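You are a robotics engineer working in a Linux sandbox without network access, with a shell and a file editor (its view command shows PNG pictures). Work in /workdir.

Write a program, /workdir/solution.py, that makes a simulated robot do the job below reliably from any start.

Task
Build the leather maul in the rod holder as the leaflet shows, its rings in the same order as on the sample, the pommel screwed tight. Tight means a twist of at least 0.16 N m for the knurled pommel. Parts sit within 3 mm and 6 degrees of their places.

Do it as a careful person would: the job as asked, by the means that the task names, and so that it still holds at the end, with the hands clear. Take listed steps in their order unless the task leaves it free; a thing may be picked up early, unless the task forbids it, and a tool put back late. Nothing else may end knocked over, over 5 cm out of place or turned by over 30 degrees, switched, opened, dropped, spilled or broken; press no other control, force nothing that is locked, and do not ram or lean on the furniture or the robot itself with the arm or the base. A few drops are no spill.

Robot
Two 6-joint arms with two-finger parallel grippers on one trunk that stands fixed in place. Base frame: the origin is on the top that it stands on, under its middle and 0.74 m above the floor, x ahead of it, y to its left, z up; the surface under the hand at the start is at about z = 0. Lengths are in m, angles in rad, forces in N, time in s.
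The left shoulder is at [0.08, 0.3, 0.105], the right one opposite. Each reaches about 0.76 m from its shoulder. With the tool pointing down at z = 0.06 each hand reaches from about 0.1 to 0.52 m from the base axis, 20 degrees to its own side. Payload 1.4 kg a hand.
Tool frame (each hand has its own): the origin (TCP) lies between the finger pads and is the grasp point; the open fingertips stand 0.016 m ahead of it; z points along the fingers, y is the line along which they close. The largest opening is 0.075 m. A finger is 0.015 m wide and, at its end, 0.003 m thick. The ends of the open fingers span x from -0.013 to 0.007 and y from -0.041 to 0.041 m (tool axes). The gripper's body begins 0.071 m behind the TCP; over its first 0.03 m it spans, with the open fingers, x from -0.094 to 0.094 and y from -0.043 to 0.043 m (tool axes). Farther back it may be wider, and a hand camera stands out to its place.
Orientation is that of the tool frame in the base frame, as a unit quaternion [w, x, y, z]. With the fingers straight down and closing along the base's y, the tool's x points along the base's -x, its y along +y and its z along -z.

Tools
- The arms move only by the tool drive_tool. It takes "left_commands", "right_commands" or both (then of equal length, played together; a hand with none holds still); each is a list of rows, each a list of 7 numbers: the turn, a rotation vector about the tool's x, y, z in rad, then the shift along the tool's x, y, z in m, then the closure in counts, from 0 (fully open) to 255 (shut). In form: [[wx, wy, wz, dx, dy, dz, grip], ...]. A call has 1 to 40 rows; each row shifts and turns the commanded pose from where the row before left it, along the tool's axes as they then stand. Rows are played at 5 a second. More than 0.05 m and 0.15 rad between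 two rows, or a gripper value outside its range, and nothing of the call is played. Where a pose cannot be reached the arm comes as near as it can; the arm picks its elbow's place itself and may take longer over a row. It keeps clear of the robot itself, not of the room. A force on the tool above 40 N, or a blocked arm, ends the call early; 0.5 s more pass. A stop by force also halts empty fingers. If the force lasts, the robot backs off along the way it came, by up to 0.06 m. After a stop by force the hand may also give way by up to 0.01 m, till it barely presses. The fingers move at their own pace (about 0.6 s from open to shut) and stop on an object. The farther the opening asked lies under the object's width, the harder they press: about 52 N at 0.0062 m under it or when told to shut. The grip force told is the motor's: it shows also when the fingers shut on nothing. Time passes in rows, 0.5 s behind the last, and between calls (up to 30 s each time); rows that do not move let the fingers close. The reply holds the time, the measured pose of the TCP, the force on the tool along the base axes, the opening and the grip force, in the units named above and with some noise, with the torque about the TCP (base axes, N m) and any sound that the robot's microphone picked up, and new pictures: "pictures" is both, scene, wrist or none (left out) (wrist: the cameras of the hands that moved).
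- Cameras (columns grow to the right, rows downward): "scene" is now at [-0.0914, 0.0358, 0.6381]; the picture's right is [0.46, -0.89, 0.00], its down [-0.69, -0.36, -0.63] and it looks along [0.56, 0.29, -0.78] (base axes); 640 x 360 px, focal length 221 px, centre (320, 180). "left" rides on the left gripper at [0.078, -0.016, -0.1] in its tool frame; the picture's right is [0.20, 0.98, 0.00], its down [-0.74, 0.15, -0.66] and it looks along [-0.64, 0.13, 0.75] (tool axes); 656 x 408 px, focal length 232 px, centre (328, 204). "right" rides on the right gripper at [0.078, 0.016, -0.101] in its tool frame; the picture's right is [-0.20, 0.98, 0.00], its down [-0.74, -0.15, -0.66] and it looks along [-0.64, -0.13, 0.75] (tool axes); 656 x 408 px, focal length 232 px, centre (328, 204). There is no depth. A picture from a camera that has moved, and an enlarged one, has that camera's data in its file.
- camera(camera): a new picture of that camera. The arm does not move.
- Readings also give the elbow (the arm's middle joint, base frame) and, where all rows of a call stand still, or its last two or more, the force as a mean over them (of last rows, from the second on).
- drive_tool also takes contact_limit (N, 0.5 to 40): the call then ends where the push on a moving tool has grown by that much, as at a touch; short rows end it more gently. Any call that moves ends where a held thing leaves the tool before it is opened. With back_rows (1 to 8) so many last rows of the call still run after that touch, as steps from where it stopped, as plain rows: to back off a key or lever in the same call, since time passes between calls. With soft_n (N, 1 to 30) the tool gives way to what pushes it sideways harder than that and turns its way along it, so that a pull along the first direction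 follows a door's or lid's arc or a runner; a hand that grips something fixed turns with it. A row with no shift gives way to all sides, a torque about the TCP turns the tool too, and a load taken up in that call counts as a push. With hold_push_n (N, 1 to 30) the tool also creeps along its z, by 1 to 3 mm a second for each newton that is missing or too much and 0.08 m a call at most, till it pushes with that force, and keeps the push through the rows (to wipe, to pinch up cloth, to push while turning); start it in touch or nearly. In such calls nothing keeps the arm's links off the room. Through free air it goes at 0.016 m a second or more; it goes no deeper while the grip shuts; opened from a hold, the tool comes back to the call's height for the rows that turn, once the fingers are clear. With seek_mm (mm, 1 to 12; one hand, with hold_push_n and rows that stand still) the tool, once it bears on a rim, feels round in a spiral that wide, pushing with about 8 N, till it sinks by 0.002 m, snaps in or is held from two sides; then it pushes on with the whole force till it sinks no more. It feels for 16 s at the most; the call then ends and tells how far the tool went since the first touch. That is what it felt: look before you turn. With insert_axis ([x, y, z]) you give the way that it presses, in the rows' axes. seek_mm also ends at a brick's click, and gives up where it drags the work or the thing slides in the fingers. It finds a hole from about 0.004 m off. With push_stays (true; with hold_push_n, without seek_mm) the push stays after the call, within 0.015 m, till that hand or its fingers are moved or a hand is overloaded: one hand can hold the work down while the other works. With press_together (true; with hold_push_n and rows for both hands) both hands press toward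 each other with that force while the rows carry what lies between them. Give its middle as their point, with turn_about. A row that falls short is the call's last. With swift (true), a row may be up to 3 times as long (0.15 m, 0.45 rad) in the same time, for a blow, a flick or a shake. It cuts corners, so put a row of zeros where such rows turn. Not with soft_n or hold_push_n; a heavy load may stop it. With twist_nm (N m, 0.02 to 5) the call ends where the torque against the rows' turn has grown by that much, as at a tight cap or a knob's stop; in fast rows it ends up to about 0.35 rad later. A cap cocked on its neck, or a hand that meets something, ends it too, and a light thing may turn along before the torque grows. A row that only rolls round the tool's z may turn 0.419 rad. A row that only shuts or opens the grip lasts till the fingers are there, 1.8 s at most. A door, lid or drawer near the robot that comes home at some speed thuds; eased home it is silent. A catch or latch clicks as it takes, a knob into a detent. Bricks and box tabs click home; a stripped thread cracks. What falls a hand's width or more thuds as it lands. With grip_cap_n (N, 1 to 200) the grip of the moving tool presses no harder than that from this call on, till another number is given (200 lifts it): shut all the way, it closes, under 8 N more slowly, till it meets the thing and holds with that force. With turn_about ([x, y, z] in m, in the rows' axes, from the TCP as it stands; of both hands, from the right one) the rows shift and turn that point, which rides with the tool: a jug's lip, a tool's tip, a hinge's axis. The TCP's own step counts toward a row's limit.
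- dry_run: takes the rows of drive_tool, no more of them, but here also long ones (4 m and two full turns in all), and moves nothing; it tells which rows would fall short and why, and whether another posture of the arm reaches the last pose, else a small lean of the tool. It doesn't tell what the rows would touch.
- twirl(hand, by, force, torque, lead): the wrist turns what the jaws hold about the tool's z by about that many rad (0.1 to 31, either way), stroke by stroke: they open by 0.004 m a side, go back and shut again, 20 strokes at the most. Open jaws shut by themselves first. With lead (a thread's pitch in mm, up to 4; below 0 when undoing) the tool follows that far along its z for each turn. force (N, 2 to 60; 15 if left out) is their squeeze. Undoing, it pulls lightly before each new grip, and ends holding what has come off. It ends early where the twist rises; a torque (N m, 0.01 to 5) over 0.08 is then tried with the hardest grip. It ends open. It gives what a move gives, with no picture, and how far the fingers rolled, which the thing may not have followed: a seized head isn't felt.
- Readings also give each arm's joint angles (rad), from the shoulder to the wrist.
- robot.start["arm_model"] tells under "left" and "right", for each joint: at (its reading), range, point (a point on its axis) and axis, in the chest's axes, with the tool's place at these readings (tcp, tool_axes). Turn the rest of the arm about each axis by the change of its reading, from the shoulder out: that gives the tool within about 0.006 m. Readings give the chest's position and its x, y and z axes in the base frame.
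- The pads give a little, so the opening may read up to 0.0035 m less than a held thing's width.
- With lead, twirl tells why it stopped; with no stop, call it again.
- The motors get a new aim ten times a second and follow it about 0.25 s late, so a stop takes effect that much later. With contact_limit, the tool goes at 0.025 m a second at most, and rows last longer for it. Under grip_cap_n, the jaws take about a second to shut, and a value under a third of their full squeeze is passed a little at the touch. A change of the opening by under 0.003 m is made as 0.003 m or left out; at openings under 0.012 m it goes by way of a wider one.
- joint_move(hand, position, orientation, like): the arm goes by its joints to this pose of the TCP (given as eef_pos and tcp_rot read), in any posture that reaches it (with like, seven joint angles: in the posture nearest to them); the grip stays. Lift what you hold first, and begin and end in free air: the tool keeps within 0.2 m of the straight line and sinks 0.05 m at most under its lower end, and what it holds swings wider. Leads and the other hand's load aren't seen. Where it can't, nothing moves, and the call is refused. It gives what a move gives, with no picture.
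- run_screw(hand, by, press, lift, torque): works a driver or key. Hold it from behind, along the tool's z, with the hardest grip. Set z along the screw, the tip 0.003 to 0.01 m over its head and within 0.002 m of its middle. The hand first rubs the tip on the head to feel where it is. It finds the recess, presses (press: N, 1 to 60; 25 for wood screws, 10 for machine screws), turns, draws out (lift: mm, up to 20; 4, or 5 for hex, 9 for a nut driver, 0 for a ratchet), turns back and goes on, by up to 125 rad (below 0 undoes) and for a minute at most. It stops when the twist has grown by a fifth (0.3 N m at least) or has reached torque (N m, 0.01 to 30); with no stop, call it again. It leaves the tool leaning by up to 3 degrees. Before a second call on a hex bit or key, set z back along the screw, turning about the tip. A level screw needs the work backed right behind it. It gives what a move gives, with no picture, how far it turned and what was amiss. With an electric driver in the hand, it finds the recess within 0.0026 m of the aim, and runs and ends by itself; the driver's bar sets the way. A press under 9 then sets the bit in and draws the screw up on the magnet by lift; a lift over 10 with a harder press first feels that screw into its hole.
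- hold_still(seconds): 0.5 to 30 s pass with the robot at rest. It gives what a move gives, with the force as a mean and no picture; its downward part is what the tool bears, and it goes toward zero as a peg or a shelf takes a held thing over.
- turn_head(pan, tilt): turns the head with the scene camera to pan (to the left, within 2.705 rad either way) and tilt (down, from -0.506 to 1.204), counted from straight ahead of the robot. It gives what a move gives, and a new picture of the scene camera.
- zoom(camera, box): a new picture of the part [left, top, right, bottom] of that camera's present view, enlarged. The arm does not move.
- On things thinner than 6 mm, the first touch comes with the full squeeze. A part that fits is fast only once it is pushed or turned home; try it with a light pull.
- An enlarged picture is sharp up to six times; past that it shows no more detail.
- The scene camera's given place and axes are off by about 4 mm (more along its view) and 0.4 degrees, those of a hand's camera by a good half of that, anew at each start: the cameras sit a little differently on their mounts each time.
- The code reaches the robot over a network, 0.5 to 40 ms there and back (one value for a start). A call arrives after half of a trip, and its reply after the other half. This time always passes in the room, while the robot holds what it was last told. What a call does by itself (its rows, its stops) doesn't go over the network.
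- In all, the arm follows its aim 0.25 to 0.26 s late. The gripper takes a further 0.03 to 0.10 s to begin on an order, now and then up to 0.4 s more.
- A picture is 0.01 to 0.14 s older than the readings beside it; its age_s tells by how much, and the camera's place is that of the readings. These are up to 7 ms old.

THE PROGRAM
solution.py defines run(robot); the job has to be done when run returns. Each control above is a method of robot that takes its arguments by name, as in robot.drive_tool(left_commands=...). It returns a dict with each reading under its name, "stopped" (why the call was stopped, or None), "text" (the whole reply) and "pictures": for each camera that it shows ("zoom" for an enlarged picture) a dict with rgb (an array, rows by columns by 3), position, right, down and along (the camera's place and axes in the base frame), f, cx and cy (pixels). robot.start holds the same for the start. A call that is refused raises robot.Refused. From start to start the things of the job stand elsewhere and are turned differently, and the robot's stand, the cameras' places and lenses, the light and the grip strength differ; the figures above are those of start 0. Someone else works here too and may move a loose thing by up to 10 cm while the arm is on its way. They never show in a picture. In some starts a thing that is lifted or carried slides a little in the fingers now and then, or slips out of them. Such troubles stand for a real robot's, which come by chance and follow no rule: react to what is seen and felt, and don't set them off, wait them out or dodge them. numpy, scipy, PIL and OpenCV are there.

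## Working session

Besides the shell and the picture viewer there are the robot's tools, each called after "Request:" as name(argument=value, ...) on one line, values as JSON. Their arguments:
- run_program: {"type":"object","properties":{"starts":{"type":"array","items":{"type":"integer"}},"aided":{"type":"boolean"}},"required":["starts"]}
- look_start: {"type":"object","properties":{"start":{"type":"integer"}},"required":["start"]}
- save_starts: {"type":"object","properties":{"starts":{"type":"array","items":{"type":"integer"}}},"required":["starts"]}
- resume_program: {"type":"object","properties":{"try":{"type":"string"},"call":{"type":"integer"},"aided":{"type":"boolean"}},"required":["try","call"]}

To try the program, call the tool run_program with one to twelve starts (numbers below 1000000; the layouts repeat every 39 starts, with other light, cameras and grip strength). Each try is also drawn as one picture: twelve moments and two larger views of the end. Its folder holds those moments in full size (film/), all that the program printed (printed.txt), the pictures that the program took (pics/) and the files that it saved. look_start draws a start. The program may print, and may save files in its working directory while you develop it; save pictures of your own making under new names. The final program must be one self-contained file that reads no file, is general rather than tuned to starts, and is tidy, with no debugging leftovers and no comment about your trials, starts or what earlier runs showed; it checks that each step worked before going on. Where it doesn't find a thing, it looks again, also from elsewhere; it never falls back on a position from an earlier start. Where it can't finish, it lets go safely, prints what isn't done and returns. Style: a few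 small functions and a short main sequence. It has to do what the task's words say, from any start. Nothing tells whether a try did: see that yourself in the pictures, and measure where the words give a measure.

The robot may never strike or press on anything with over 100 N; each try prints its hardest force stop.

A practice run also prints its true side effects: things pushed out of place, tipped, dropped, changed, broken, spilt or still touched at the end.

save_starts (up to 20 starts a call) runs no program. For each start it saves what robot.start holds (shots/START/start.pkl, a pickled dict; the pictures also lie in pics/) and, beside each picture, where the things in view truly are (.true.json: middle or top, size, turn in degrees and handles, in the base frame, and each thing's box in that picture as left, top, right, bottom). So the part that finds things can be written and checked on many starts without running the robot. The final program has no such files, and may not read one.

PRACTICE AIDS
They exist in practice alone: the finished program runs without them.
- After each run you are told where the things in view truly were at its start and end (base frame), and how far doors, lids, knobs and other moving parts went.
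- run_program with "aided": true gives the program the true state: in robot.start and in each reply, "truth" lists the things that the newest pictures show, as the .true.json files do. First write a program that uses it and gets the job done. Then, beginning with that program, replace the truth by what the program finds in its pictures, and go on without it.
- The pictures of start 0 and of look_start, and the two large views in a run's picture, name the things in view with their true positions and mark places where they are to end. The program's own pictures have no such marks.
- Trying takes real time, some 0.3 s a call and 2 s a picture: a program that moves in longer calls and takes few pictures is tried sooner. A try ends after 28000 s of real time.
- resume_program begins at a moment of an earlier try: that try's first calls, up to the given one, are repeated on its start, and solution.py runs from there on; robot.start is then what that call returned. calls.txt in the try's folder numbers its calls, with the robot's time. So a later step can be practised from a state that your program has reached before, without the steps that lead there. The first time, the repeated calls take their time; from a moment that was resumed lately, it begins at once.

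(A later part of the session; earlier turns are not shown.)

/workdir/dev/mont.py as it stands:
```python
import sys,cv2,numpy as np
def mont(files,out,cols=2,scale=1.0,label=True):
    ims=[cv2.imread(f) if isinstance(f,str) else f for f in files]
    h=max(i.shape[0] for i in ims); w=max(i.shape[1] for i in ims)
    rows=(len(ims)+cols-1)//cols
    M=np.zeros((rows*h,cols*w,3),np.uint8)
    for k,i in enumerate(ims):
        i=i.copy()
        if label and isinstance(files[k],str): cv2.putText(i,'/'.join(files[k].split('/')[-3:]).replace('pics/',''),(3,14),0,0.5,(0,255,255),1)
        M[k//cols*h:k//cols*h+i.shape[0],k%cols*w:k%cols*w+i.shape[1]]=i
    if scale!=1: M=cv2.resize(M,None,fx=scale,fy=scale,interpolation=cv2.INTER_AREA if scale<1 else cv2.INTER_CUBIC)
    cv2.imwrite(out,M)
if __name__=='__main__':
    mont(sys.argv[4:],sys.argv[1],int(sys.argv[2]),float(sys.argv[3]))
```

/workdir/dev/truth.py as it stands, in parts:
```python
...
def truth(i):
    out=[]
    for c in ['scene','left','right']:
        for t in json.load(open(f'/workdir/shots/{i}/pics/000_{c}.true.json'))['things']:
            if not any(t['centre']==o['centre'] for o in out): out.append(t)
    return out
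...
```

Request:
run_program(starts=[4], aided=true)

```text
start 4: the program ran to its end; ended at 77 s after 60 calls; force stops 0; side effects: none; picture: runs/012_start4/film.png
truly, at the start (base frame, m): rod holder middle [0.31, 0.157, 0.016], turned -90.0 degrees; maul rod middle [0.45, 0.535, 0.114], turned -118.0 degrees; rawhide disc middle [0.118, 0.422, 0.008], turned 148.0 degrees; rawhide disc middle [0.254, 0.302, 0.017], turned -90.0 degrees; rawhide disc middle [0.39, 0.674, 0.008], turned -56.0 degrees; rawhide disc middle [0.329, 0.347, 0.017], turned -90.0 degrees; brass collar middle [0.46, 0.449, 0.009], turned 60.0 degrees; leather ring middle [0.451, 0.031, 0.014], turned -2.0 degrees; leather ring middle [0.452, -0.068, 0.014], turned 75.0 degrees; leather ring middle [0.409, 0.107, 0.005], turned -102.0 degrees; leather ring middle [0.245, -0.104, 0.014], turned -7.0 degrees; leather ring middle [0.202, 0.086, 0.005], turned 172.0 degrees; leather ring middle [0.493, -0.153, 0.005], turned 138.0 degrees; leather ring middle [0.41, -0.265, 0.005], turned 54.0 degrees; leather ring middle [0.107, -0.026, 0.005], turned -17.0 degrees; leather ring middle [0.304, -0.121, 0.014], turned 149.0 degrees
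truly, at the end (base frame, m): rod holder middle [0.31, 0.157, 0.016], turned -90.0 degrees; maul rod middle [0.31, 0.157, 0.135], turned -150.0 degrees; rawhide disc middle [0.118, 0.422, 0.008], turned 148.0 degrees; rawhide disc middle [0.39, 0.674, 0.008], turned -56.0 degrees; rawhide disc middle [0.328, 0.346, 0.017], turned -90.0 degrees; brass collar middle [0.46, 0.448, 0.009], turned 61.0 degrees; leather ring middle [0.451, 0.031, 0.014], turned -2.0 degrees; leather ring middle [0.452, -0.068, 0.014], turned 75.0 degrees; leather ring middle [0.409, 0.107, 0.005], turned -102.0 degrees; leather ring middle [0.245, -0.104, 0.014], turned -7.0 degrees; leather ring middle [0.202, 0.086, 0.005], turned 172.0 degrees; leather ring middle [0.493, -0.153, 0.005], turned 138.0 degrees; leather ring middle [0.41, -0.265, 0.005], turned 54.0 degrees; leather ring middle [0.107, -0.026, 0.005], turned -17.0 degrees; leather ring middle [0.304, -0.121, 0.014], turned 149.0 degrees; leather ring middle [0.283, -0.047, 0.014], turned 34.0 degrees
.81  0.77  1.13] got [ 0.    2.12  1.6  -1.2   0.92  1.15]
   nudge 1 [ 1.6 -2.   1.2 -2.4 -3.2 -0.1]
      dq [ 0.   -0.77  0.    0.    0.    0.33] got [ 0.   -1.15  0.    0.    0.    0.06]
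   nudge 2 [-0.4 -0.4 -2.2 -1.7 -2.4 -0.2]
      dq [0.   0.36 0.   0.   0.   0.3 ] got [-0.11  0.4   0.    0.    0.    0.23]
   nudge 3 [ 0.3 -0.5 -1.  -1.8 -2.8 -0.2]
      dq [0.   0.   0.   0.   0.   0.19] got [0.   0.   0.   0.   0.   0.11]
   nudge 4 [ 0.6 -0.6 -1.  -1.7 -2.8 -0.3]
      dq [0.   0.   0.   0.   0.   0.18] got [0.   0.   0.   0.   0.   0.17]
   nudge 5 [ 0.6  0.4 -1.1 -1.5 -2.8 -0.5]
      dq [ 0.    0.    0.    0.    0.   -0.11] got [0. 0. 0. 0. 0. 0.]
   nudge 6 [ 0.4  0.  -1.  -1.5 -2.8 -0.5]
      dq [ 0.    0.    0.    0.    0.   -0.01] got [0. 0. 0. 0. 0. 0.]
   nudge 7 [ 0.4  0.2 -1.  -1.5 -2.8 -0.5]
      dq [ 0.    0.    0.    0.    0.   -0.05] got [ 0.    0.    0.    0.    0.   -0.29]
   nudge 8 [ 0.2 -1.1 -1.  -1.8 -2.7 -0.4]
      dq [0.   0.   0.   0.   0.   0.36] got [0.   0.   0.   0.   0.   0.17]
   nudge 9 [ 0.4 -0.1 -1.1 -1.6 -2.8 -0.4]
      dq [0.   0.   0.   0.   0.   0.04] got [0.   0.   0.   0.   0.   0.11]
   nudge 10 [ 0.3  0.  -1.  -1.5 -2.8 -0.5]
      dq [0.   0.   0.   0.   0.   0.01] got [0.   0.   0.   0.   0.   0.11]
   nudge 11 [ 0.8  0.4 -1.1 -1.5 -2.9 -0.5]
      dq [ 0.    0.    0.    0.    0.   -0.16] got [ 0.   0.   0.   0.   0.  -0.4]
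nudge (11, array([ 0.8,  0.4, -1.1, -1.5, -2.9, -0.5]))
rel [ 0.0247 -0.1755  5.7503] [1.9548 2.8713 0.7086] 0.7186184525489807 0.7616496086120605 H [309.2877 159.2956  28.7157] [-1.1495  0.3398  1.0622] [0.313, 0.153, 0.151]
nudge (11, array([ 0.9, -0.7, -0.4, -1.9, -2.9, -0.6]))
rel [-0.0064  0.0257  5.496 ] [2.0604 2.9145 0.8487] 0.7301710247993469 0.7378378510475159 H [309.3214 159.3096  28.7841] [-1.177   0.3614  1.0473] [0.313, 0.153, 0.151]
nudge (11, array([ 0.3, -0. , -1.5, -1.6, -2.7, -0.7]))
rel [-0.1902  0.3773  3.9341] [2.1798 3.1864 0.967 ] 0.7436977028846741 0.6984657049179077 H [309.0722 159.0227  29.1658] [-1.1811  0.3581  0.9295] [0.313, 0.153, 0.15]
   ! None ['the left tool went since the first touch: [0.0019, 0.0025, -0.0008]']
[ 10.2322  -4.0638 -11.0173] [-0.9  1.4  5.7] 75.8 [{'name': 'maul rod', 'centre': [0.315, 0.158, 0.136], 'size': [0.052, 0.052, 0.228], 'yaw': -150.0, 'tilt': 2, 'foot_top_z': [0.021, 0.252]}]
[{'name': 'maul rod', 'centre': [0.31, 0.157, 0.135], 'size': [0.052, 0.052, 0.228], 'yaw': -150.0, 'tilt': 0, 'foot_top_z': [0.021, 0.249]}]
```

```bash
cd /workdir; ls dev runs; cat dev/kin.py
```

```text
dev:
e1.py
e2.py
e3.py
e4.py
e5.py
e6.py
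kin.py
lib0.py
mont.py
pnp0.py
pnp1.py
t1.py
truth.py
util.py
vis.py

runs:
002_start1
004_start1
005_start22
006_start30
006_start31
007_start30
007_start31
008_start3
009_start4
009_start43
010_start4
011_start4
012_start4
import numpy as np
from scipy.spatial.transform import Rotation as Rot
def rotv(v): return Rot.from_rotvec(v).as_matrix()
def logm(R): return Rot.from_matrix(R).as_rotvec()
def qmat(q): return Rot.from_quat([q[1],q[2],q[3],q[0]]).as_matrix()
def matq(R):
    x,y,z,w=Rot.from_matrix(R).as_quat(); return [w,x,y,z]
DOWN=np.diag([-1.,1,-1])
def tool(yaw,pitch,roll=0.):
    """pitch: lean of the fingers from straight down toward heading yaw"""
    return rotv([0,0,yaw])@rotv([0,-pitch,0])@DOWN@rotv([0,0,roll])
class Kin:
    def __init__(s,start,hand):
        m=start['arm_model'][hand]; s.idx=[0,1,3,4,5,6]
        c=np.array(start['chest position'])
        s.at=np.array(m['at'])[s.idx]; s.rng=np.array(m['range'])[s.idx]
        s.pt=np.array(m['point'])[s.idx]+c; s.ax=np.array(m['axis'])[s.idx]
        s.ax/=np.linalg.norm(s.ax,axis=1)[:,None]
        s.tcp=np.array(m['tcp'])+c; s.R=Rot.from_matrix(np.array(m['tool_axes']).T).as_matrix()
    def fk(s,q):
        R=np.eye(3); t=np.zeros(3); P=[];A=[]
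        for p,a,d in zip(s.pt,s.ax,q-s.at):
            P.append(R@p+t);A.append(R@a)
            r=rotv(a*d); t=t+R@(p-r@p); R=R@r
        return R@s.tcp+t,R@s.R,np.array(P),np.array(A)
    def ik(s,p,R,q,margin=0.0):
        q=np.array(q,float)
        for i in range(60):
            t,M,P,A=s.fk(q)
            e=np.r_[p-t,0.3*logm(R@M.T)]
            if np.linalg.norm(e)<1e-4: break
            J=np.vstack([np.cross(A,t-P).T,0.3*A.T])
            d=np.linalg.solve(J.T@J+1e-4*np.eye(6),J.T@e)
            q=np.clip(q+d*min(1,0.5/np.abs(d).max()),s.rng[:,0]+margin,s.rng[:,1]-margin)
        return q,np.linalg.norm(e)
```

```bash
cd /workdir; cat dev/vis.py; cat dev/lib0.py; cat dev/e6.py
```

```text
import cv2
UP=np.array([0.,0,1])
def unit(v): return v/np.linalg.norm(v,axis=-1,keepdims=True)
def project(pic,P):
    d=np.asarray(P)-pic['position']; z=np.maximum(d@pic['along'],1e-3)
    return np.stack([pic['cx']+pic['f']*(d@pic['right'])/z,pic['cy']+pic['f']*(d@pic['down'])/z],-1)
def sample(img,uv):
    flat=(uv.reshape(-1,2)-.5).astype('f4');n=len(flat)
    flat=np.vstack([flat,np.zeros((-n%512,2),'f4')]).reshape(-1,512,2)
    out=cv2.remap(img,flat,None,cv2.INTER_LINEAR,borderMode=cv2.BORDER_REPLICATE)
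    return out.reshape(flat.shape[0]*512,-1)[:n].reshape(uv.shape[:-1]+img.shape[2:])
def hidden(P,eye,solids,p,R):
    """which points lie behind the solids of a part at pose p, R"""
    a=(P-p)@R;d=(eye-p)@R-a;out=np.zeros(len(P),bool)
    for r,z0,z1,sides in solids:
        if r<0: continue
        r=r*(np.cos(np.pi/sides) if sides else 1)-1e-4
        t0,t1=np.sort([(z0+1e-4-a[:,2])/d[:,2],(z1-1e-4-a[:,2])/d[:,2]],0)
        t0,t1=np.maximum(t0,0),np.minimum(t1,1)
        t=np.clip(-(a[:,:2]*d[:,:2]).sum(1)/(d[:,:2]**2).sum(1),t0,t1)
        out|=(t0<t1)&(np.linalg.norm(a[:,:2]+t[:,None]*d[:,:2],axis=1)<r)
    return out
def outline(solids,p,R,eye,n=60):
    """visible edge points of a part, in its own frame, and the edges' directions"""
    e=(eye-p)@R;P=[];T=[]
    for r,z0,z1,sides in solids:
        hole,r=r<0,abs(r)
        if sides:
            a=np.arange(sides)*2*np.pi/sides+(np.pi/4 if sides==4 else 0)
            corner=r*np.c_[np.cos(a),np.sin(a),0*a];step=np.roll(corner,-1,0)-corner
            k=n//sides;s=(np.arange(k)+1)/(k+1)
            rim=(corner[:,None]+s[:,None]*step[:,None]).reshape(-1,3);t=np.repeat(unit(step),k,0)
        else:
            a=np.arange(n)*2*np.pi/n
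            rim=r*np.c_[np.cos(a),np.sin(a),0*a];t=np.c_[-np.sin(a),np.cos(a),0*a]
        front=((e-rim)*np.cross(t,UP)).sum(1)>0
        for z,facing in((z0,e[2]<z0),(z1,e[2]>z1)):
            if z1-z0>6*r and not sides: continue
            keep=np.full(len(rim),facing)|(front&(not hole))
            P.append(rim[keep]+z*UP);T.append(t[keep])
        if hole: continue
        if sides: posts=corner[front[::k]|np.roll(front[::k],1)]
        else:
            a=np.arctan2(e[1],e[0])+np.array([-1,1])*np.arccos(min(1,r/np.hypot(*e[:2])))
            posts=r*np.c_[np.cos(a),np.sin(a),0*a]
        k=int(np.clip((z1-z0)/r*n/10,2,n))
        for c in posts:
            P.append(c+np.linspace(z0,z1,k+2)[1:-1,None]*UP);T.append(np.tile(UP,(k,1)))
    P,T=np.vstack(P),np.vstack(T)
    keep=~hidden(P,e,solids,np.zeros(3),np.eye(3))
    return P[keep],T[keep]
def lab(pic,blur):
    if 'lab' not in pic: pic['lab']=cv2.cvtColor(pic['rgb'].astype('f4')/255,cv2.COLOR_RGB2Lab)*np.array([1,1.2,1.2],'f4')
    return cv2.GaussianBlur(pic['lab'],(0,0),blur)
def shifted(p,R,P,X):
    """points P of the part under each of the pose changes X (shift, turn)"""
    W=P@R.T
    return p+X[:,None,:3]+W@Rot.from_rotvec(X[:,3:]).as_matrix().transpose(0,2,1)
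def seen_edges(pic,solids,p,R,covers):
    P,T=outline(solids,p,R,pic['position']);W=p+P@R.T
    uv=project(pic,W);t=unit(project(pic,W+1e-4*T@R.T)-uv+1e-12)
    h,w=pic['rgb'].shape[:2]
    keep=(uv>3).all(1)&(uv<[w-3,h-3]).all(1)
    for c in covers: keep&=~hidden(W,pic['position'],*c)
    if 'mask' in pic: keep&=sample(pic['mask'],uv)==0
    return P[keep],t[keep]
def fit(pic,solids,p,R,spread,covers=(),search=True,draw=None):
    """spread: 6 x k, columns are one-sigma pose changes"""
    rng=np.random.default_rng(0);k=spread.shape[1];x=np.zeros(k)
    def pose(x):
        d=spread@x;return p+d[:3],rotv(d[3:])@R
    P,t=seen_edges(pic,solids,p,R,covers)
    if len(P)<12: return p,R,0.
    def pixels(P,X): return project(pic,shifted(p,R,P,X@spread.T))
    if search:
        S=np.eye(k)
        for it in range(7):
            n=t[:,::-1]*[1,-1];X=rng.multivariate_normal(x,S,1500 if it<2 else 400);X[0]=x
            uv=pixels(P,X);wide=np.median(((uv*n).sum(2)).std(0))
            b=float(np.clip(wide/8,1,5));img=lab(pic,b)
            g=np.linalg.norm(sample(img,uv+b*n)-sample(img,uv-b*n),axis=2)
            score=(g/(g+5)).mean(1)-.004*(X**2).sum(1)
            best=X[np.argsort(-score)[:20]];x=best[0];S=np.cov(best.T).reshape(k,k)*1.2+np.eye(k)*1e-6
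            P,t=seen_edges(pic,solids,*pose(x),covers)
            if len(P)<12: return p,R,0.
    img=lab(pic,1.)
    for w in(6,4,3,2,2):
        P,t=seen_edges(pic,solids,*pose(x),covers);n=t[:,::-1]*[1,-1]
        if len(P)<12: return p,R,0.
        uv=pixels(P,x[None])[0];s=np.arange(-w-1.5,w+1.6,.5)
        line=uv[:,None]+s[:,None]*n[:,None]
        v=sum(sample(img,line+a*t[:,None]) for a in(-2,0,2))/3
        g=np.linalg.norm(v[:,4:]-v[:,:-4],axis=2);s=s[2:-2]
        peak=(g[:,1:-1]>=g[:,:-2])&(g[:,1:-1]>g[:,2:])
        j=(peak*g[:,1:-1]*np.exp(-.5*(s[1:-1]/w)**2)).argmax(1)+1;i=np.arange(len(P))
        a,b,c=g[i,j-1],g[i,j],g[i,j+1]
        off=s[j]+.25*(a-c)/np.minimum(a-2*b+c,-1e-6);weight=peak[i,j-1]*b**2/(b**2+9);off[weight==0]=0
        J=((pixels(P,x+np.eye(k)*1e-3)-uv)*n).sum(2).T/1e-3;dx=np.zeros(k)
        for _ in range(6):
            r=off-J@dx;W=weight/(1+(r/(w/3))**2)
            dx=np.linalg.solve(J.T@(W[:,None]*J)+np.eye(k),J.T@(W*off)-x)
        x=x+dx
    if draw is not None:
        for u,ww,rr in zip(pixels(P,x[None])[0],weight,r): cv2.circle(draw,tuple(int(v) for v in u),1,(0,255,0) if ww>.3 and abs(rr)<1.2 else (0,0,255),-1)
    return *pose(x),float((weight*(np.abs(r)<1.2)).mean())
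def spread(shift,tilt=0,yaw=0):
    S=np.diag([*(np.ones(3)*shift),tilt,tilt,yaw]);return S[:,S.any(0)]
np.set_printoptions(precision=4,suppress=True,linewidth=160)
class Arm:
    def __init__(s,robot,hand):
        s.robot=robot;s.hand=hand;s.kin=Kin(robot.start,hand);s.grip=0
        s.read(robot.start); s.cp,s.cR=s.p.copy(),s.R.copy()
    def read(s,r):
        h=s.hand;s.last=r
        s.p=np.array(r[h+'_eef_pos']);s.R=qmat(r[h+'_tcp_rot']);s.q=np.array(r[h+'_joint angles'])[s.kin.idx]
        s.F=np.array(r[h+'_ft_force']);s.w=r[h+'_gripper_width']
    def rows(s,p,R,step=0.04,n=None):
        dr=logm(s.cR.T@R)
        n=n or max(1,int(np.ceil(max(np.linalg.norm(p-s.cp)/step,np.linalg.norm(dr)/0.13))))
        rows=[];M=s.cR
        for i in range(n):
            rows.append([*(dr/n),*(M.T@(p-s.cp)/n),s.grip]); M=M@rotv(dr/n)
        s.cp,s.cR=np.array(p,float),R
        return [[float(v) for v in r] for r in rows]
    def go(s,p,R=None,step=0.04,n=None,still=0,say=True,**kw):
        R=s.cR if R is None else R
        rows=s.rows(np.array(p,float),R,step,n)+[[0,0,0,0,0,0,s.grip]]*still
        r=s.robot.drive_tool(**{s.hand+'_commands':rows},**kw); s.read(r)
        if say: print(s.hand,'t',r['time'],'cmd',s.cp,'err mm',np.round((s.p-s.cp)*1e3,1),'deg',np.round(np.degrees(logm(s.R@s.cR.T)),1),'F',s.F,'w',s.w,r['stopped'])
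        return r
def proj(pic,P):
    d=np.asarray(P)-pic['position']; z=d@pic['along']
    return np.stack([pic['cx']+pic['f']*(d@pic['right'])/z,pic['cy']+pic['f']*(d@pic['down'])/z],-1)
def zoom_at(robot,cam,pic,P,k):
    u,v=proj(pic,P);h,w=pic['rgb'].shape[:2]
    u=np.clip(u,w/k/2,w-w/k/2);v=np.clip(v,h/k/2,h-h/k/2)
    return robot.zoom(camera=cam,box=[float(u-w/k/2),float(v-h/k/2),float(u+w/k/2),float(v+h/k/2)])['pictures']['zoom']
import pickle
class Log:
    def __init__(s,robot): s.r=robot;s.start=robot.start;s.Refused=robot.Refused;s.log=[('start',{},s.strip(robot.start))]
    def strip(s,r):
        o=dict(r);o['pictures']={c:{k:v for k,v in p.items() if k!='rgb'} for c,p in r.get('pictures',{}).items()};return o
    def __getattr__(s,n):
        def f(**kw):
            r=getattr(s.r,n)(**kw);s.log.append((n,kw,s.strip(r)));return r
        return f
    def save(s): pickle.dump(s.log,open('log.pkl','wb'))
def notes(r): return [l for l in r["text"].split("\n") if not l.startswith(("left_","right_","chest","head","time","left joints","right joints"))]
def jrows(a,q1,q0=None):
    if q0 is None: q0=a.kin.ik(a.cp,a.cR,a.q)[0]
    n=2
    while True:
        P=[a.kin.fk(q0+(q1-q0)*i/n)[:2] for i in range(n+1)]
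        if all(np.linalg.norm(p[0]-o[0])<0.045 and np.linalg.norm(logm(p[1].T@o[1]))<0.14 for p,o in zip(P,P[1:])): break
        n+=1
    return sum([a.rows(p,R,n=1) for p,R in P[1:]],[])
def play(a,rows,**kw):
    for i in range(0,len(rows),40):
        r=a.robot.drive_tool(**{a.hand+'_commands':rows[i:i+40]},**kw);a.read(r)
        if r['stopped'] or notes(r): print('   !',r['stopped'],notes(r))
    return r
def jgo(a,p,R,**kw):
    q,e=a.kin.ik(np.array(p,float),R,np.array([a.q[0],0.2,1.5,0.8,1.57,0]),0.02)
    if e>1e-3: print('IK fail',p,e)
    return play(a,jrows(a,q),**kw)
d2r=np.radians
def radial(a,p,pitch,dy=0): return tool(np.arctan2(p[1]-a.kin.pt[0][1],p[0]-0.06)+d2r(dy),d2r(pitch))
def rise(a):
    x,y=a.p[:2]
    w=[([x,y,0.15],5,1),([x,y,0.215],21,3),([x,y,0.30],42,4)]
    return play(a,sum([a.rows(np.array(p),tool(0,d2r(t)),n=n) for p,t,n in w],[]))
PARK=np.array([0,-0.9,1.3,1.0,1.57,0])
def still(a,n=1): return [[0,0,0,0,0,0,a.grip]]*n
def qrow(a,q): return a.rows(*a.kin.fk(q)[:2],n=1)
BAND=d2r([.55,.9,1.1,1.7,.7,.7])
def reach(a,p,R,tries=3,tol=.002):
    """joint-wise: overshoot by the friction band, then relax"""
    qt=a.kin.ik(np.array(p,float),R,a.q)[0]
    for i in range(tries):
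        e=qt-a.q
        if np.linalg.norm(a.p-p)<tol and np.abs(e).max()<.015: break
        play(a,jrows(a,qt+np.sign(e)*BAND*(np.abs(e)>BAND*.25))+still(a,1)+qrow(a,qt))
    return (a.p-p)*1e3
def grip(a,g,**kw):
    a.grip=g;return play(a,still(a,1),**kw)
def shot(robot,cam,P=None,k=1):
    pic=robot.camera(camera=cam)['pictures'][cam]
    return pic if P is None else zoom_at(robot,cam,pic,P,k)
def thing(T,n): return [t for t in T if t['name']==n]
ROD=[(.0138,0,.010,6),(.026,.010,.015,0),(.005,.015,.228,0)]
HOLDER=[(.0849,-.032,-.014,4),(.034,-.014,0,0),(-.0143,-.01,0,6)]
def nudge(a,p,R,tol,point=np.zeros(3),tries=12,say=False):
    """tol: x,y,z,rx,ry,rz; point in the tool frame"""
    if not hasattr(a,'hi'): a.hi=d2r([1.1,1.2,1.3,2.,1.4,1.3]);a.lo=-a.hi
    w=1/np.array(tol)
    for i in range(tries):
        t,M,P,A=a.kin.fk(a.q);x=a.p+a.R@point
        e=np.r_[p+R@point-x,logm(R@a.R.T)]*w
        if say: print('   nudge',i,np.round(e,1))
        if np.abs(e).max()<1: break
        J=np.vstack([np.cross(A,x-P).T,A.T])*w[:,None];size=(J**2).sum(0);best=(np.inf,None)
        for m in range(1,64):
            S=np.array([m>>j&1 for j in range(6)],bool);K=J[:,S];dq=np.zeros(6)
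            dq[S]=np.linalg.solve(K.T@K+np.diag(size[S])*.03,K.T@e)
            c=((e-J@dq)**2).sum()+(size*(S*.002**2+.03*dq**2)).sum()
            if c<best[0]: best=c,dq
        dq=best[1];q0=a.q.copy();mid=(a.hi+a.lo)/2;thr=np.where(dq>0,a.hi,a.lo);half=(a.hi-a.lo)/2
        extra=np.sign(dq)*np.minimum(np.abs(dq)*.6,half*.5)
        push=np.where(dq!=0,thr+dq+extra,mid)
        big=np.abs(dq).max()>d2r(1.5)
        play(a,(jrows(a,q0+push) if big else qrow(a,q0+push))+qrow(a,q0+dq+mid))
        m=a.q-q0;stuck=np.abs(m)<.0008
        corr=np.where(stuck,np.sign(dq)*np.maximum(np.abs(dq),.004),.5*(dq-m))*(dq!=0)
        if say: print('      dq',np.round(np.degrees(dq),2),'got',np.round(np.degrees(m),2))
        a.hi=a.hi+corr*np.where(dq>0,1,.5*(np.abs(corr)>.008));a.lo=a.lo+corr*np.where(dq<0,1,.5*(np.abs(corr)>.008))
    return i,np.round(e,1)
def load(a,F):
    t,M,P,A=a.kin.fk(a.q);c=np.cross(A,t-P)@np.array([0,0,F])/np.array([80,80,80,10,10,10])
    a.hi=d2r([1.1,1.2,1.3,2.,1.4,1.3])+c;a.lo=-d2r([1.1,1.2,1.3,2.,1.4,1.3])+c
def box_at(pic,P,k):
    u,v=proj(pic,P);h,w=pic['rgb'].shape[:2]
    u=np.clip(u,w/k/2,w-w/k/2);v=np.clip(v,h/k/2,h-h/k/2)
    return [float(u-w/k/2),float(v-h/k/2),float(u+w/k/2),float(v+h/k/2)]
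def wrist(a,P,k):
    s=a.robot.start;c=dict(s['pictures'][a.hand]);M=a.R@qmat(s[a.hand+'_tcp_rot']).T
    c['position']=a.p+M@(c['position']-s[a.hand+'_eef_pos'])
    for n in('right','down','along'): c[n]=M@c[n]
    return a.robot.zoom(camera=a.hand,box=box_at(c,P,k))['pictures']['zoom']
N=[0]
def dbg(pic): return np.clip(pic['rgb'][:,:,::-1]*1.3,0,255).astype('u1')
def put(im): N[0]+=1;cv2.imwrite('dbg%02d.png'%N[0],im)
def rod_in(robot,L,H,rod):
    g=rod*[1,1,0]+[0,0,.072];Rg=radial(L,g,60,-15);h=Rg[:,2]*[1,1,0];h/=np.linalg.norm(h)
    jgo(L,g-h*.06+[0,0,.1],Rg);jgo(L,g-h*.06,Rg)
    L.go(g,Rg);print(nudge(L,g,Rg,[.002,.002,.002,.02,.02,.03]))
    r=grip(L,255);print(L.w,L.F)
    L.go(L.cp+[0,0,.09]);load(L,2.5)
    pic=wrist(L,L.p-[0,0,.05],2.2);best=(0,)
    for yaw in(0,15,30,45):
        im=dbg(pic);p,R,q=fit(pic,ROD,L.p-[0,0,.072],rotv([0,0,d2r(yaw)]),spread(.005,.06,.1),draw=im)
        print(yaw,p,np.degrees(logm(R)),q)
        if q>best[0]: best=q,p,R,im
    put(best[3]);hp,hR=L.R.T@(best[1]-L.p),L.R.T@best[2]
    p=H+[0,0,.1];Rp=radial(L,p,60,14)
    jgo(L,p+[0,0,.03],Rp);load(L,2.5)
    Hp,HR=H.copy(),np.eye(3)
    def goal(dz):
        Rr=min((HR@rotv([0,0,k*np.pi/3]) for k in range(6)),key=lambda M:np.linalg.norm(logm(M@(L.R@hR).T)))
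        R=Rr@hR.T;return Hp+HR[:,2]*dz-R@hp,R
    for i,(dz,tol) in enumerate([(.015,.002),(.005,.0006),(.003,.0004),(.003,.0004)]):
        print('nudge',nudge(L,*goal(dz),[tol,tol,.0015,.02,.02,.02],hp,say=i==1))
        pic=wrist(L,L.p-[0,0,.06],2.);im=dbg(pic)
        p,R,q=fit(pic,ROD,L.p+L.R@hp,L.R@hR,spread(.0005,.01,.01),draw=im);hp,hR=L.R.T@(p-L.p),L.R.T@R
        Hp,HR,q2=fit(pic,HOLDER,Hp,HR,spread(.006,.05,.05) if i==0 else spread(.002,.01,.01),covers=[(ROD,p,R)],draw=im);put(im)
        print('rel',HR.T@(p-Hp)*1e3,np.degrees(logm(HR.T@R)),q,q2,'H',Hp*1e3,np.degrees(logm(HR)),thing(L.last['truth'],'maul rod')[0]['centre'])
    return hp,hR,Hp,HR
def run(robot):
    robot=Log(robot)
    L,R=Arm(robot,'left'),Arm(robot,'right')
    T=robot.start['truth'];H=np.array(thing(T,'rod holder')[0]['centre']);H[2]=.032
    rod=np.array(thing(T,'maul rod')[0]['centre'])
    rise(L);rise(R)
    hp,hR,Hp,HR=rod_in(robot,L,H,rod)
    def rel(): return HR.T@(L.p+L.R@hp-Hp)*1e3
    r=play(L,still(L,3),hold_push_n=5,seek_mm=3,insert_axis=[float(v) for v in -hR[:,2]]);print(rel(),L.F,r['time'],thing(r['truth'],'maul rod'))
    wrist(L,L.p-[0,0,.06],2.)
    r=grip(L,0);print(thing(r['truth'],'maul rod'));wrist(L,L.p-[0,0,.06],2.)
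    robot.save()
```

View /workdir/start0/pics/000_scene.png

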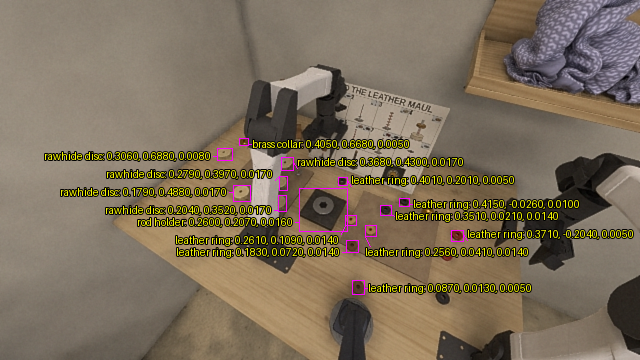

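```bash
cd /workdir; ls runs/012_start4 runs/012_start4/pics runs/012_start4/film; cat dev/util.py dev/truth.py dev/e2.py; python3 -c "
import sys; sys.path.insert(0,'dev')
from truth import truth
for t in truth(4): print(t)
"
```

```text
runs/012_start4:
calls.txt
dbg01.png
dbg02.png
dbg03.png
dbg04.png
dbg05.png
film
film.png
log.pkl
pics
printed.txt
solution.py

runs/012_start4/film:
00_0s.png
01_6s.png
02_12s.png
03_17s.png
04_23s.png
05_29s.png
06_35s.png
07_41s.png
08_47s.png
09_52s.png
10_76s.png
11_77s.png

runs/012_start4/pics:
000_left.json
000_left.png
000_right.json
000_right.png
000_scene.json
000_scene.png
011_zoom.json
011_zoom.png
020_zoom.json
020_zoom.png
035_zoom.json
035_zoom.png
050_zoom.json
050_zoom.png
065_zoom.json
065_zoom.png
068_zoom.json
068_zoom.png
070_zoom.json
070_zoom.png
import sys;sys.path.insert(0,'/workdir/dev')
import json,glob,pickle,cv2,numpy as np,os
from kin import *
from truth import truth
from mont import mont
np.set_printoptions(precision=2,suppress=True,linewidth=170)
def loadpic(f):
    p={k:(np.array(v) if isinstance(v,list) else v) for k,v in json.load(open(f[:-4]+'.json')).items()}
    p['rgb']=cv2.imread(f)[:,:,::-1].copy();p['file']=f;return p
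def proj(pic,P):
    d=np.asarray(P)-pic['position']; z=d@pic['along']
    return np.stack([pic['cx']+pic['f']*(d@pic['right'])/z,pic['cy']+pic['f']*(d@pic['down'])/z],-1)
def ray(pic,uv):
    uv=np.asarray(uv,float)
    return pic['along']+((uv[...,:1]-pic['cx'])*pic['right']+(uv[...,1:]-pic['cy'])*pic['down'])/pic['f']
def onplane(pic,uv,z):
    d=ray(pic,uv);return pic['position']+d*(z-pic['position'][2])/d[...,2:]
exec(open('/workdir/dev/vis.py').read())
import json,pickle,sys
def truth(i):
    out=[]
    for c in ['scene','left','right']:
        for t in json.load(open(f'/workdir/shots/{i}/pics/000_{c}.true.json'))['things']:
            if not any(t['centre']==o['centre'] for o in out): out.append(t)
    return out
if __name__=='__main__':
  for i in range(39):
    s=pickle.load(open(f'/workdir/shots/{i}/start.pkl','rb'))
    T=truth(i)
    print(i,s['head pan, tilt'],s['pictures']['scene']['position'],s['left_eef_pos'],s['right_eef_pos'])
    from collections import Counter
    d={}
    for t in T: d.setdefault(t['name'],[]).append(t)
    for k,v in d.items():
        print('   ',k,v[0]['size'],len(v),' '.join('(%.2f,%.2f,%.3f%s)'%(*t['centre'],' T%d'%t['tilt'] if t['tilt'] else '') for t in v))
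import pickle
def run(robot):
    L,R=Arm(robot,'left'),Arm(robot,'right')
    d=np.radians
    rows={}
    for a in (L,R):
        x,y=a.p[:2]; y0=np.sign(y)*.3
        w=[([x,y,0.15],5,1),([x,y,0.215],21,3),([x,y,0.30],42,4),([x-.03,y,0.36],62,4),([0.14,y0,0.47],92,8)]
        rows[a.hand+'_commands']=sum([a.rows(np.array(p),tool(0,d(t)),n=n) for p,t,n in w],[])
    r=robot.drive_tool(**rows); L.read(r);R.read(r); print(r["stopped"],L.p,L.q,R.p,R.q,[l for l in r["text"].split("\n") if not l.startswith(("left_","right_","chest","head","time"))])
    T=robot.start['truth']
    H=np.array([t['centre'] for t in T if t['name']=='rod holder'][0])
    r=robot.turn_head(pan=float(np.arctan2(H[1]+0.03,0.42)*0.8),tilt=0.95)
    pic=r['pictures']['scene']; TT=[r['truth']]
    for x in (0.17,0.45):
        for y in (0.40,0.04,-0.3):
            P=np.array([x,H[1]+y,0]); k=(P-pic['position'])@pic['along']*1150/pic['f']
            u,v=proj(pic,P);h,w=360,640
            u=np.clip(u,w/k/2,w-w/k/2);v=np.clip(v,h/k/2,h-h/k/2)
            r=robot.zoom(camera='scene',box=[float(u-w/k/2),float(v-h/k/2),float(u+w/k/2),float(v+h/k/2)])
            TT.append(r['truth'])
    zoom_at(robot,'scene',pic,H+[0.27,0.24,0.13],1050/pic['f'])
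    pickle.dump(TT,open('truth.pkl','wb'))
    print(set(t['name'] for T in TT for t in T),[len(T) for T in TT])
{'name': 'rod holder', 'centre': [0.31, 0.157, 0.016], 'size': [0.12, 0.12, 0.032], 'yaw': -90.0, 'tilt': 0, 'foot_top_z': [0.0, 0.032], 'box': [298, 156, 351, 202]}
{'name': 'maul rod', 'centre': [0.45, 0.535, 0.114], 'size': [0.052, 0.052, 0.228], 'yaw': -118.0, 'tilt': 0, 'foot_top_z': [0.0, 0.228]}
{'name': 'rawhide disc', 'centre': [0.118, 0.422, 0.008], 'size': [0.056, 0.056, 0.016], 'yaw': 148.0, 'tilt': 0, 'foot_top_z': [0.0, 0.016], 'box': [199, 195, 213, 215]}
{'name': 'rawhide disc', 'centre': [0.254, 0.302, 0.017], 'size': [0.056, 0.056, 0.016], 'yaw': -90.0, 'tilt': 0, 'foot_top_z': [0.009, 0.025], 'box': [261, 168, 282, 187]}
{'name': 'rawhide disc', 'centre': [0.39, 0.674, 0.008], 'size': [0.056, 0.056, 0.016], 'yaw': -56.0, 'tilt': 0, 'foot_top_z': [0.0, 0.016], 'box': [184, 111, 202, 125]}
{'name': 'rawhide disc', 'centre': [0.329, 0.347, 0.017], 'size': [0.056, 0.056, 0.016], 'yaw': -90.0, 'tilt': 0, 'foot_top_z': [0.009, 0.025], 'box': [260, 146, 279, 163]}
{'name': 'brass collar', 'centre': [0.46, 0.449, 0.009], 'size': [0.042, 0.042, 0.009], 'yaw': 60.0, 'tilt': 13, 'foot_top_z': [-0.002, 0.02], 'box': [254, 116, 267, 125]}
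{'name': 'leather ring', 'centre': [0.451, 0.031, 0.014], 'size': [0.033, 0.033, 0.01], 'yaw': -2.0, 'tilt': 0, 'foot_top_z': [0.009, 0.02], 'box': [373, 149, 384, 159]}
{'name': 'leather ring', 'centre': [0.452, -0.068, 0.014], 'size': [0.033, 0.033, 0.01], 'yaw': 75.0, 'tilt': 0, 'foot_top_z': [0.009, 0.02], 'box': [405, 158, 417, 168]}
{'name': 'leather ring', 'centre': [0.409, 0.107, 0.005], 'size': [0.033, 0.033, 0.01], 'yaw': -102.0, 'tilt': 0, 'foot_top_z': [0.0, 0.011], 'box': [346, 154, 357, 164]}
{'name': 'leather ring', 'centre': [0.245, -0.104, 0.014], 'size': [0.033, 0.033, 0.01], 'yaw': -7.0, 'tilt': 0, 'foot_top_z': [0.009, 0.02], 'box': [405, 220, 419, 233]}
{'name': 'leather ring', 'centre': [0.202, 0.086, 0.005], 'size': [0.033, 0.033, 0.01], 'yaw': 172.0, 'tilt': 0, 'foot_top_z': [0.0, 0.011], 'box': [330, 212, 343, 225]}
{'name': 'leather ring', 'centre': [0.493, -0.153, 0.005], 'size': [0.033, 0.033, 0.01], 'yaw': 138.0, 'tilt': 0, 'foot_top_z': [0.0, 0.011], 'box': [434, 157, 446, 168]}
{'name': 'leather ring', 'centre': [0.41, -0.265, 0.005], 'size': [0.033, 0.033, 0.01], 'yaw': 54.0, 'tilt': 0, 'foot_top_z': [0.0, 0.011], 'box': [471, 189, 485, 201]}
{'name': 'leather ring', 'centre': [0.107, -0.026, 0.005], 'size': [0.033, 0.033, 0.01], 'yaw': -17.0, 'tilt': 0, 'foot_top_z': [0.0, 0.011], 'box': [361, 260, 376, 275]}
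{'name': 'leather ring', 'centre': [0.304, -0.121, 0.014], 'size': [0.033, 0.033, 0.01], 'yaw': 149.0, 'tilt': 0, 'foot_top_z': [0.009, 0.02], 'box': [415, 203, 429, 215]}
```

```bash
cd /workdir; ls runs/002_start1/pics runs/004_start1/pics runs/005_start22/pics | grep png; cat runs/012_start4/calls.txt | tail -12
```

```text
000_left.png
000_right.png
000_scene.png
000_left.png
000_right.png
000_scene.png
001_scene.png
002_zoom.png
003_zoom.png
004_zoom.png
005_zoom.png
006_zoom.png
007_zoom.png
000_left.png
000_right.png
000_scene.png
011_scene.png
012_zoom.png
013_zoom.png
014_zoom.png
015_zoom.png
016_zoom.png
49 51.5 s drive_tool
50 52.4 s drive_tool
51 53.3 s drive_tool
52 54.3 s drive_tool
53 55.2 s drive_tool
54 56.1 s drive_tool
55 57.1 s drive_tool
56 57.1 s zoom
57 75.8 s drive_tool
58 75.9 s zoom
59 77.0 s drive_tool
60 77.0 s zoom
```

```bash
cd /workdir; python3 dev/mont.py /tmp/m.png 2 1 runs/004_start1/pics/00[2-7]_zoom.png
```

```text
(no output)
```

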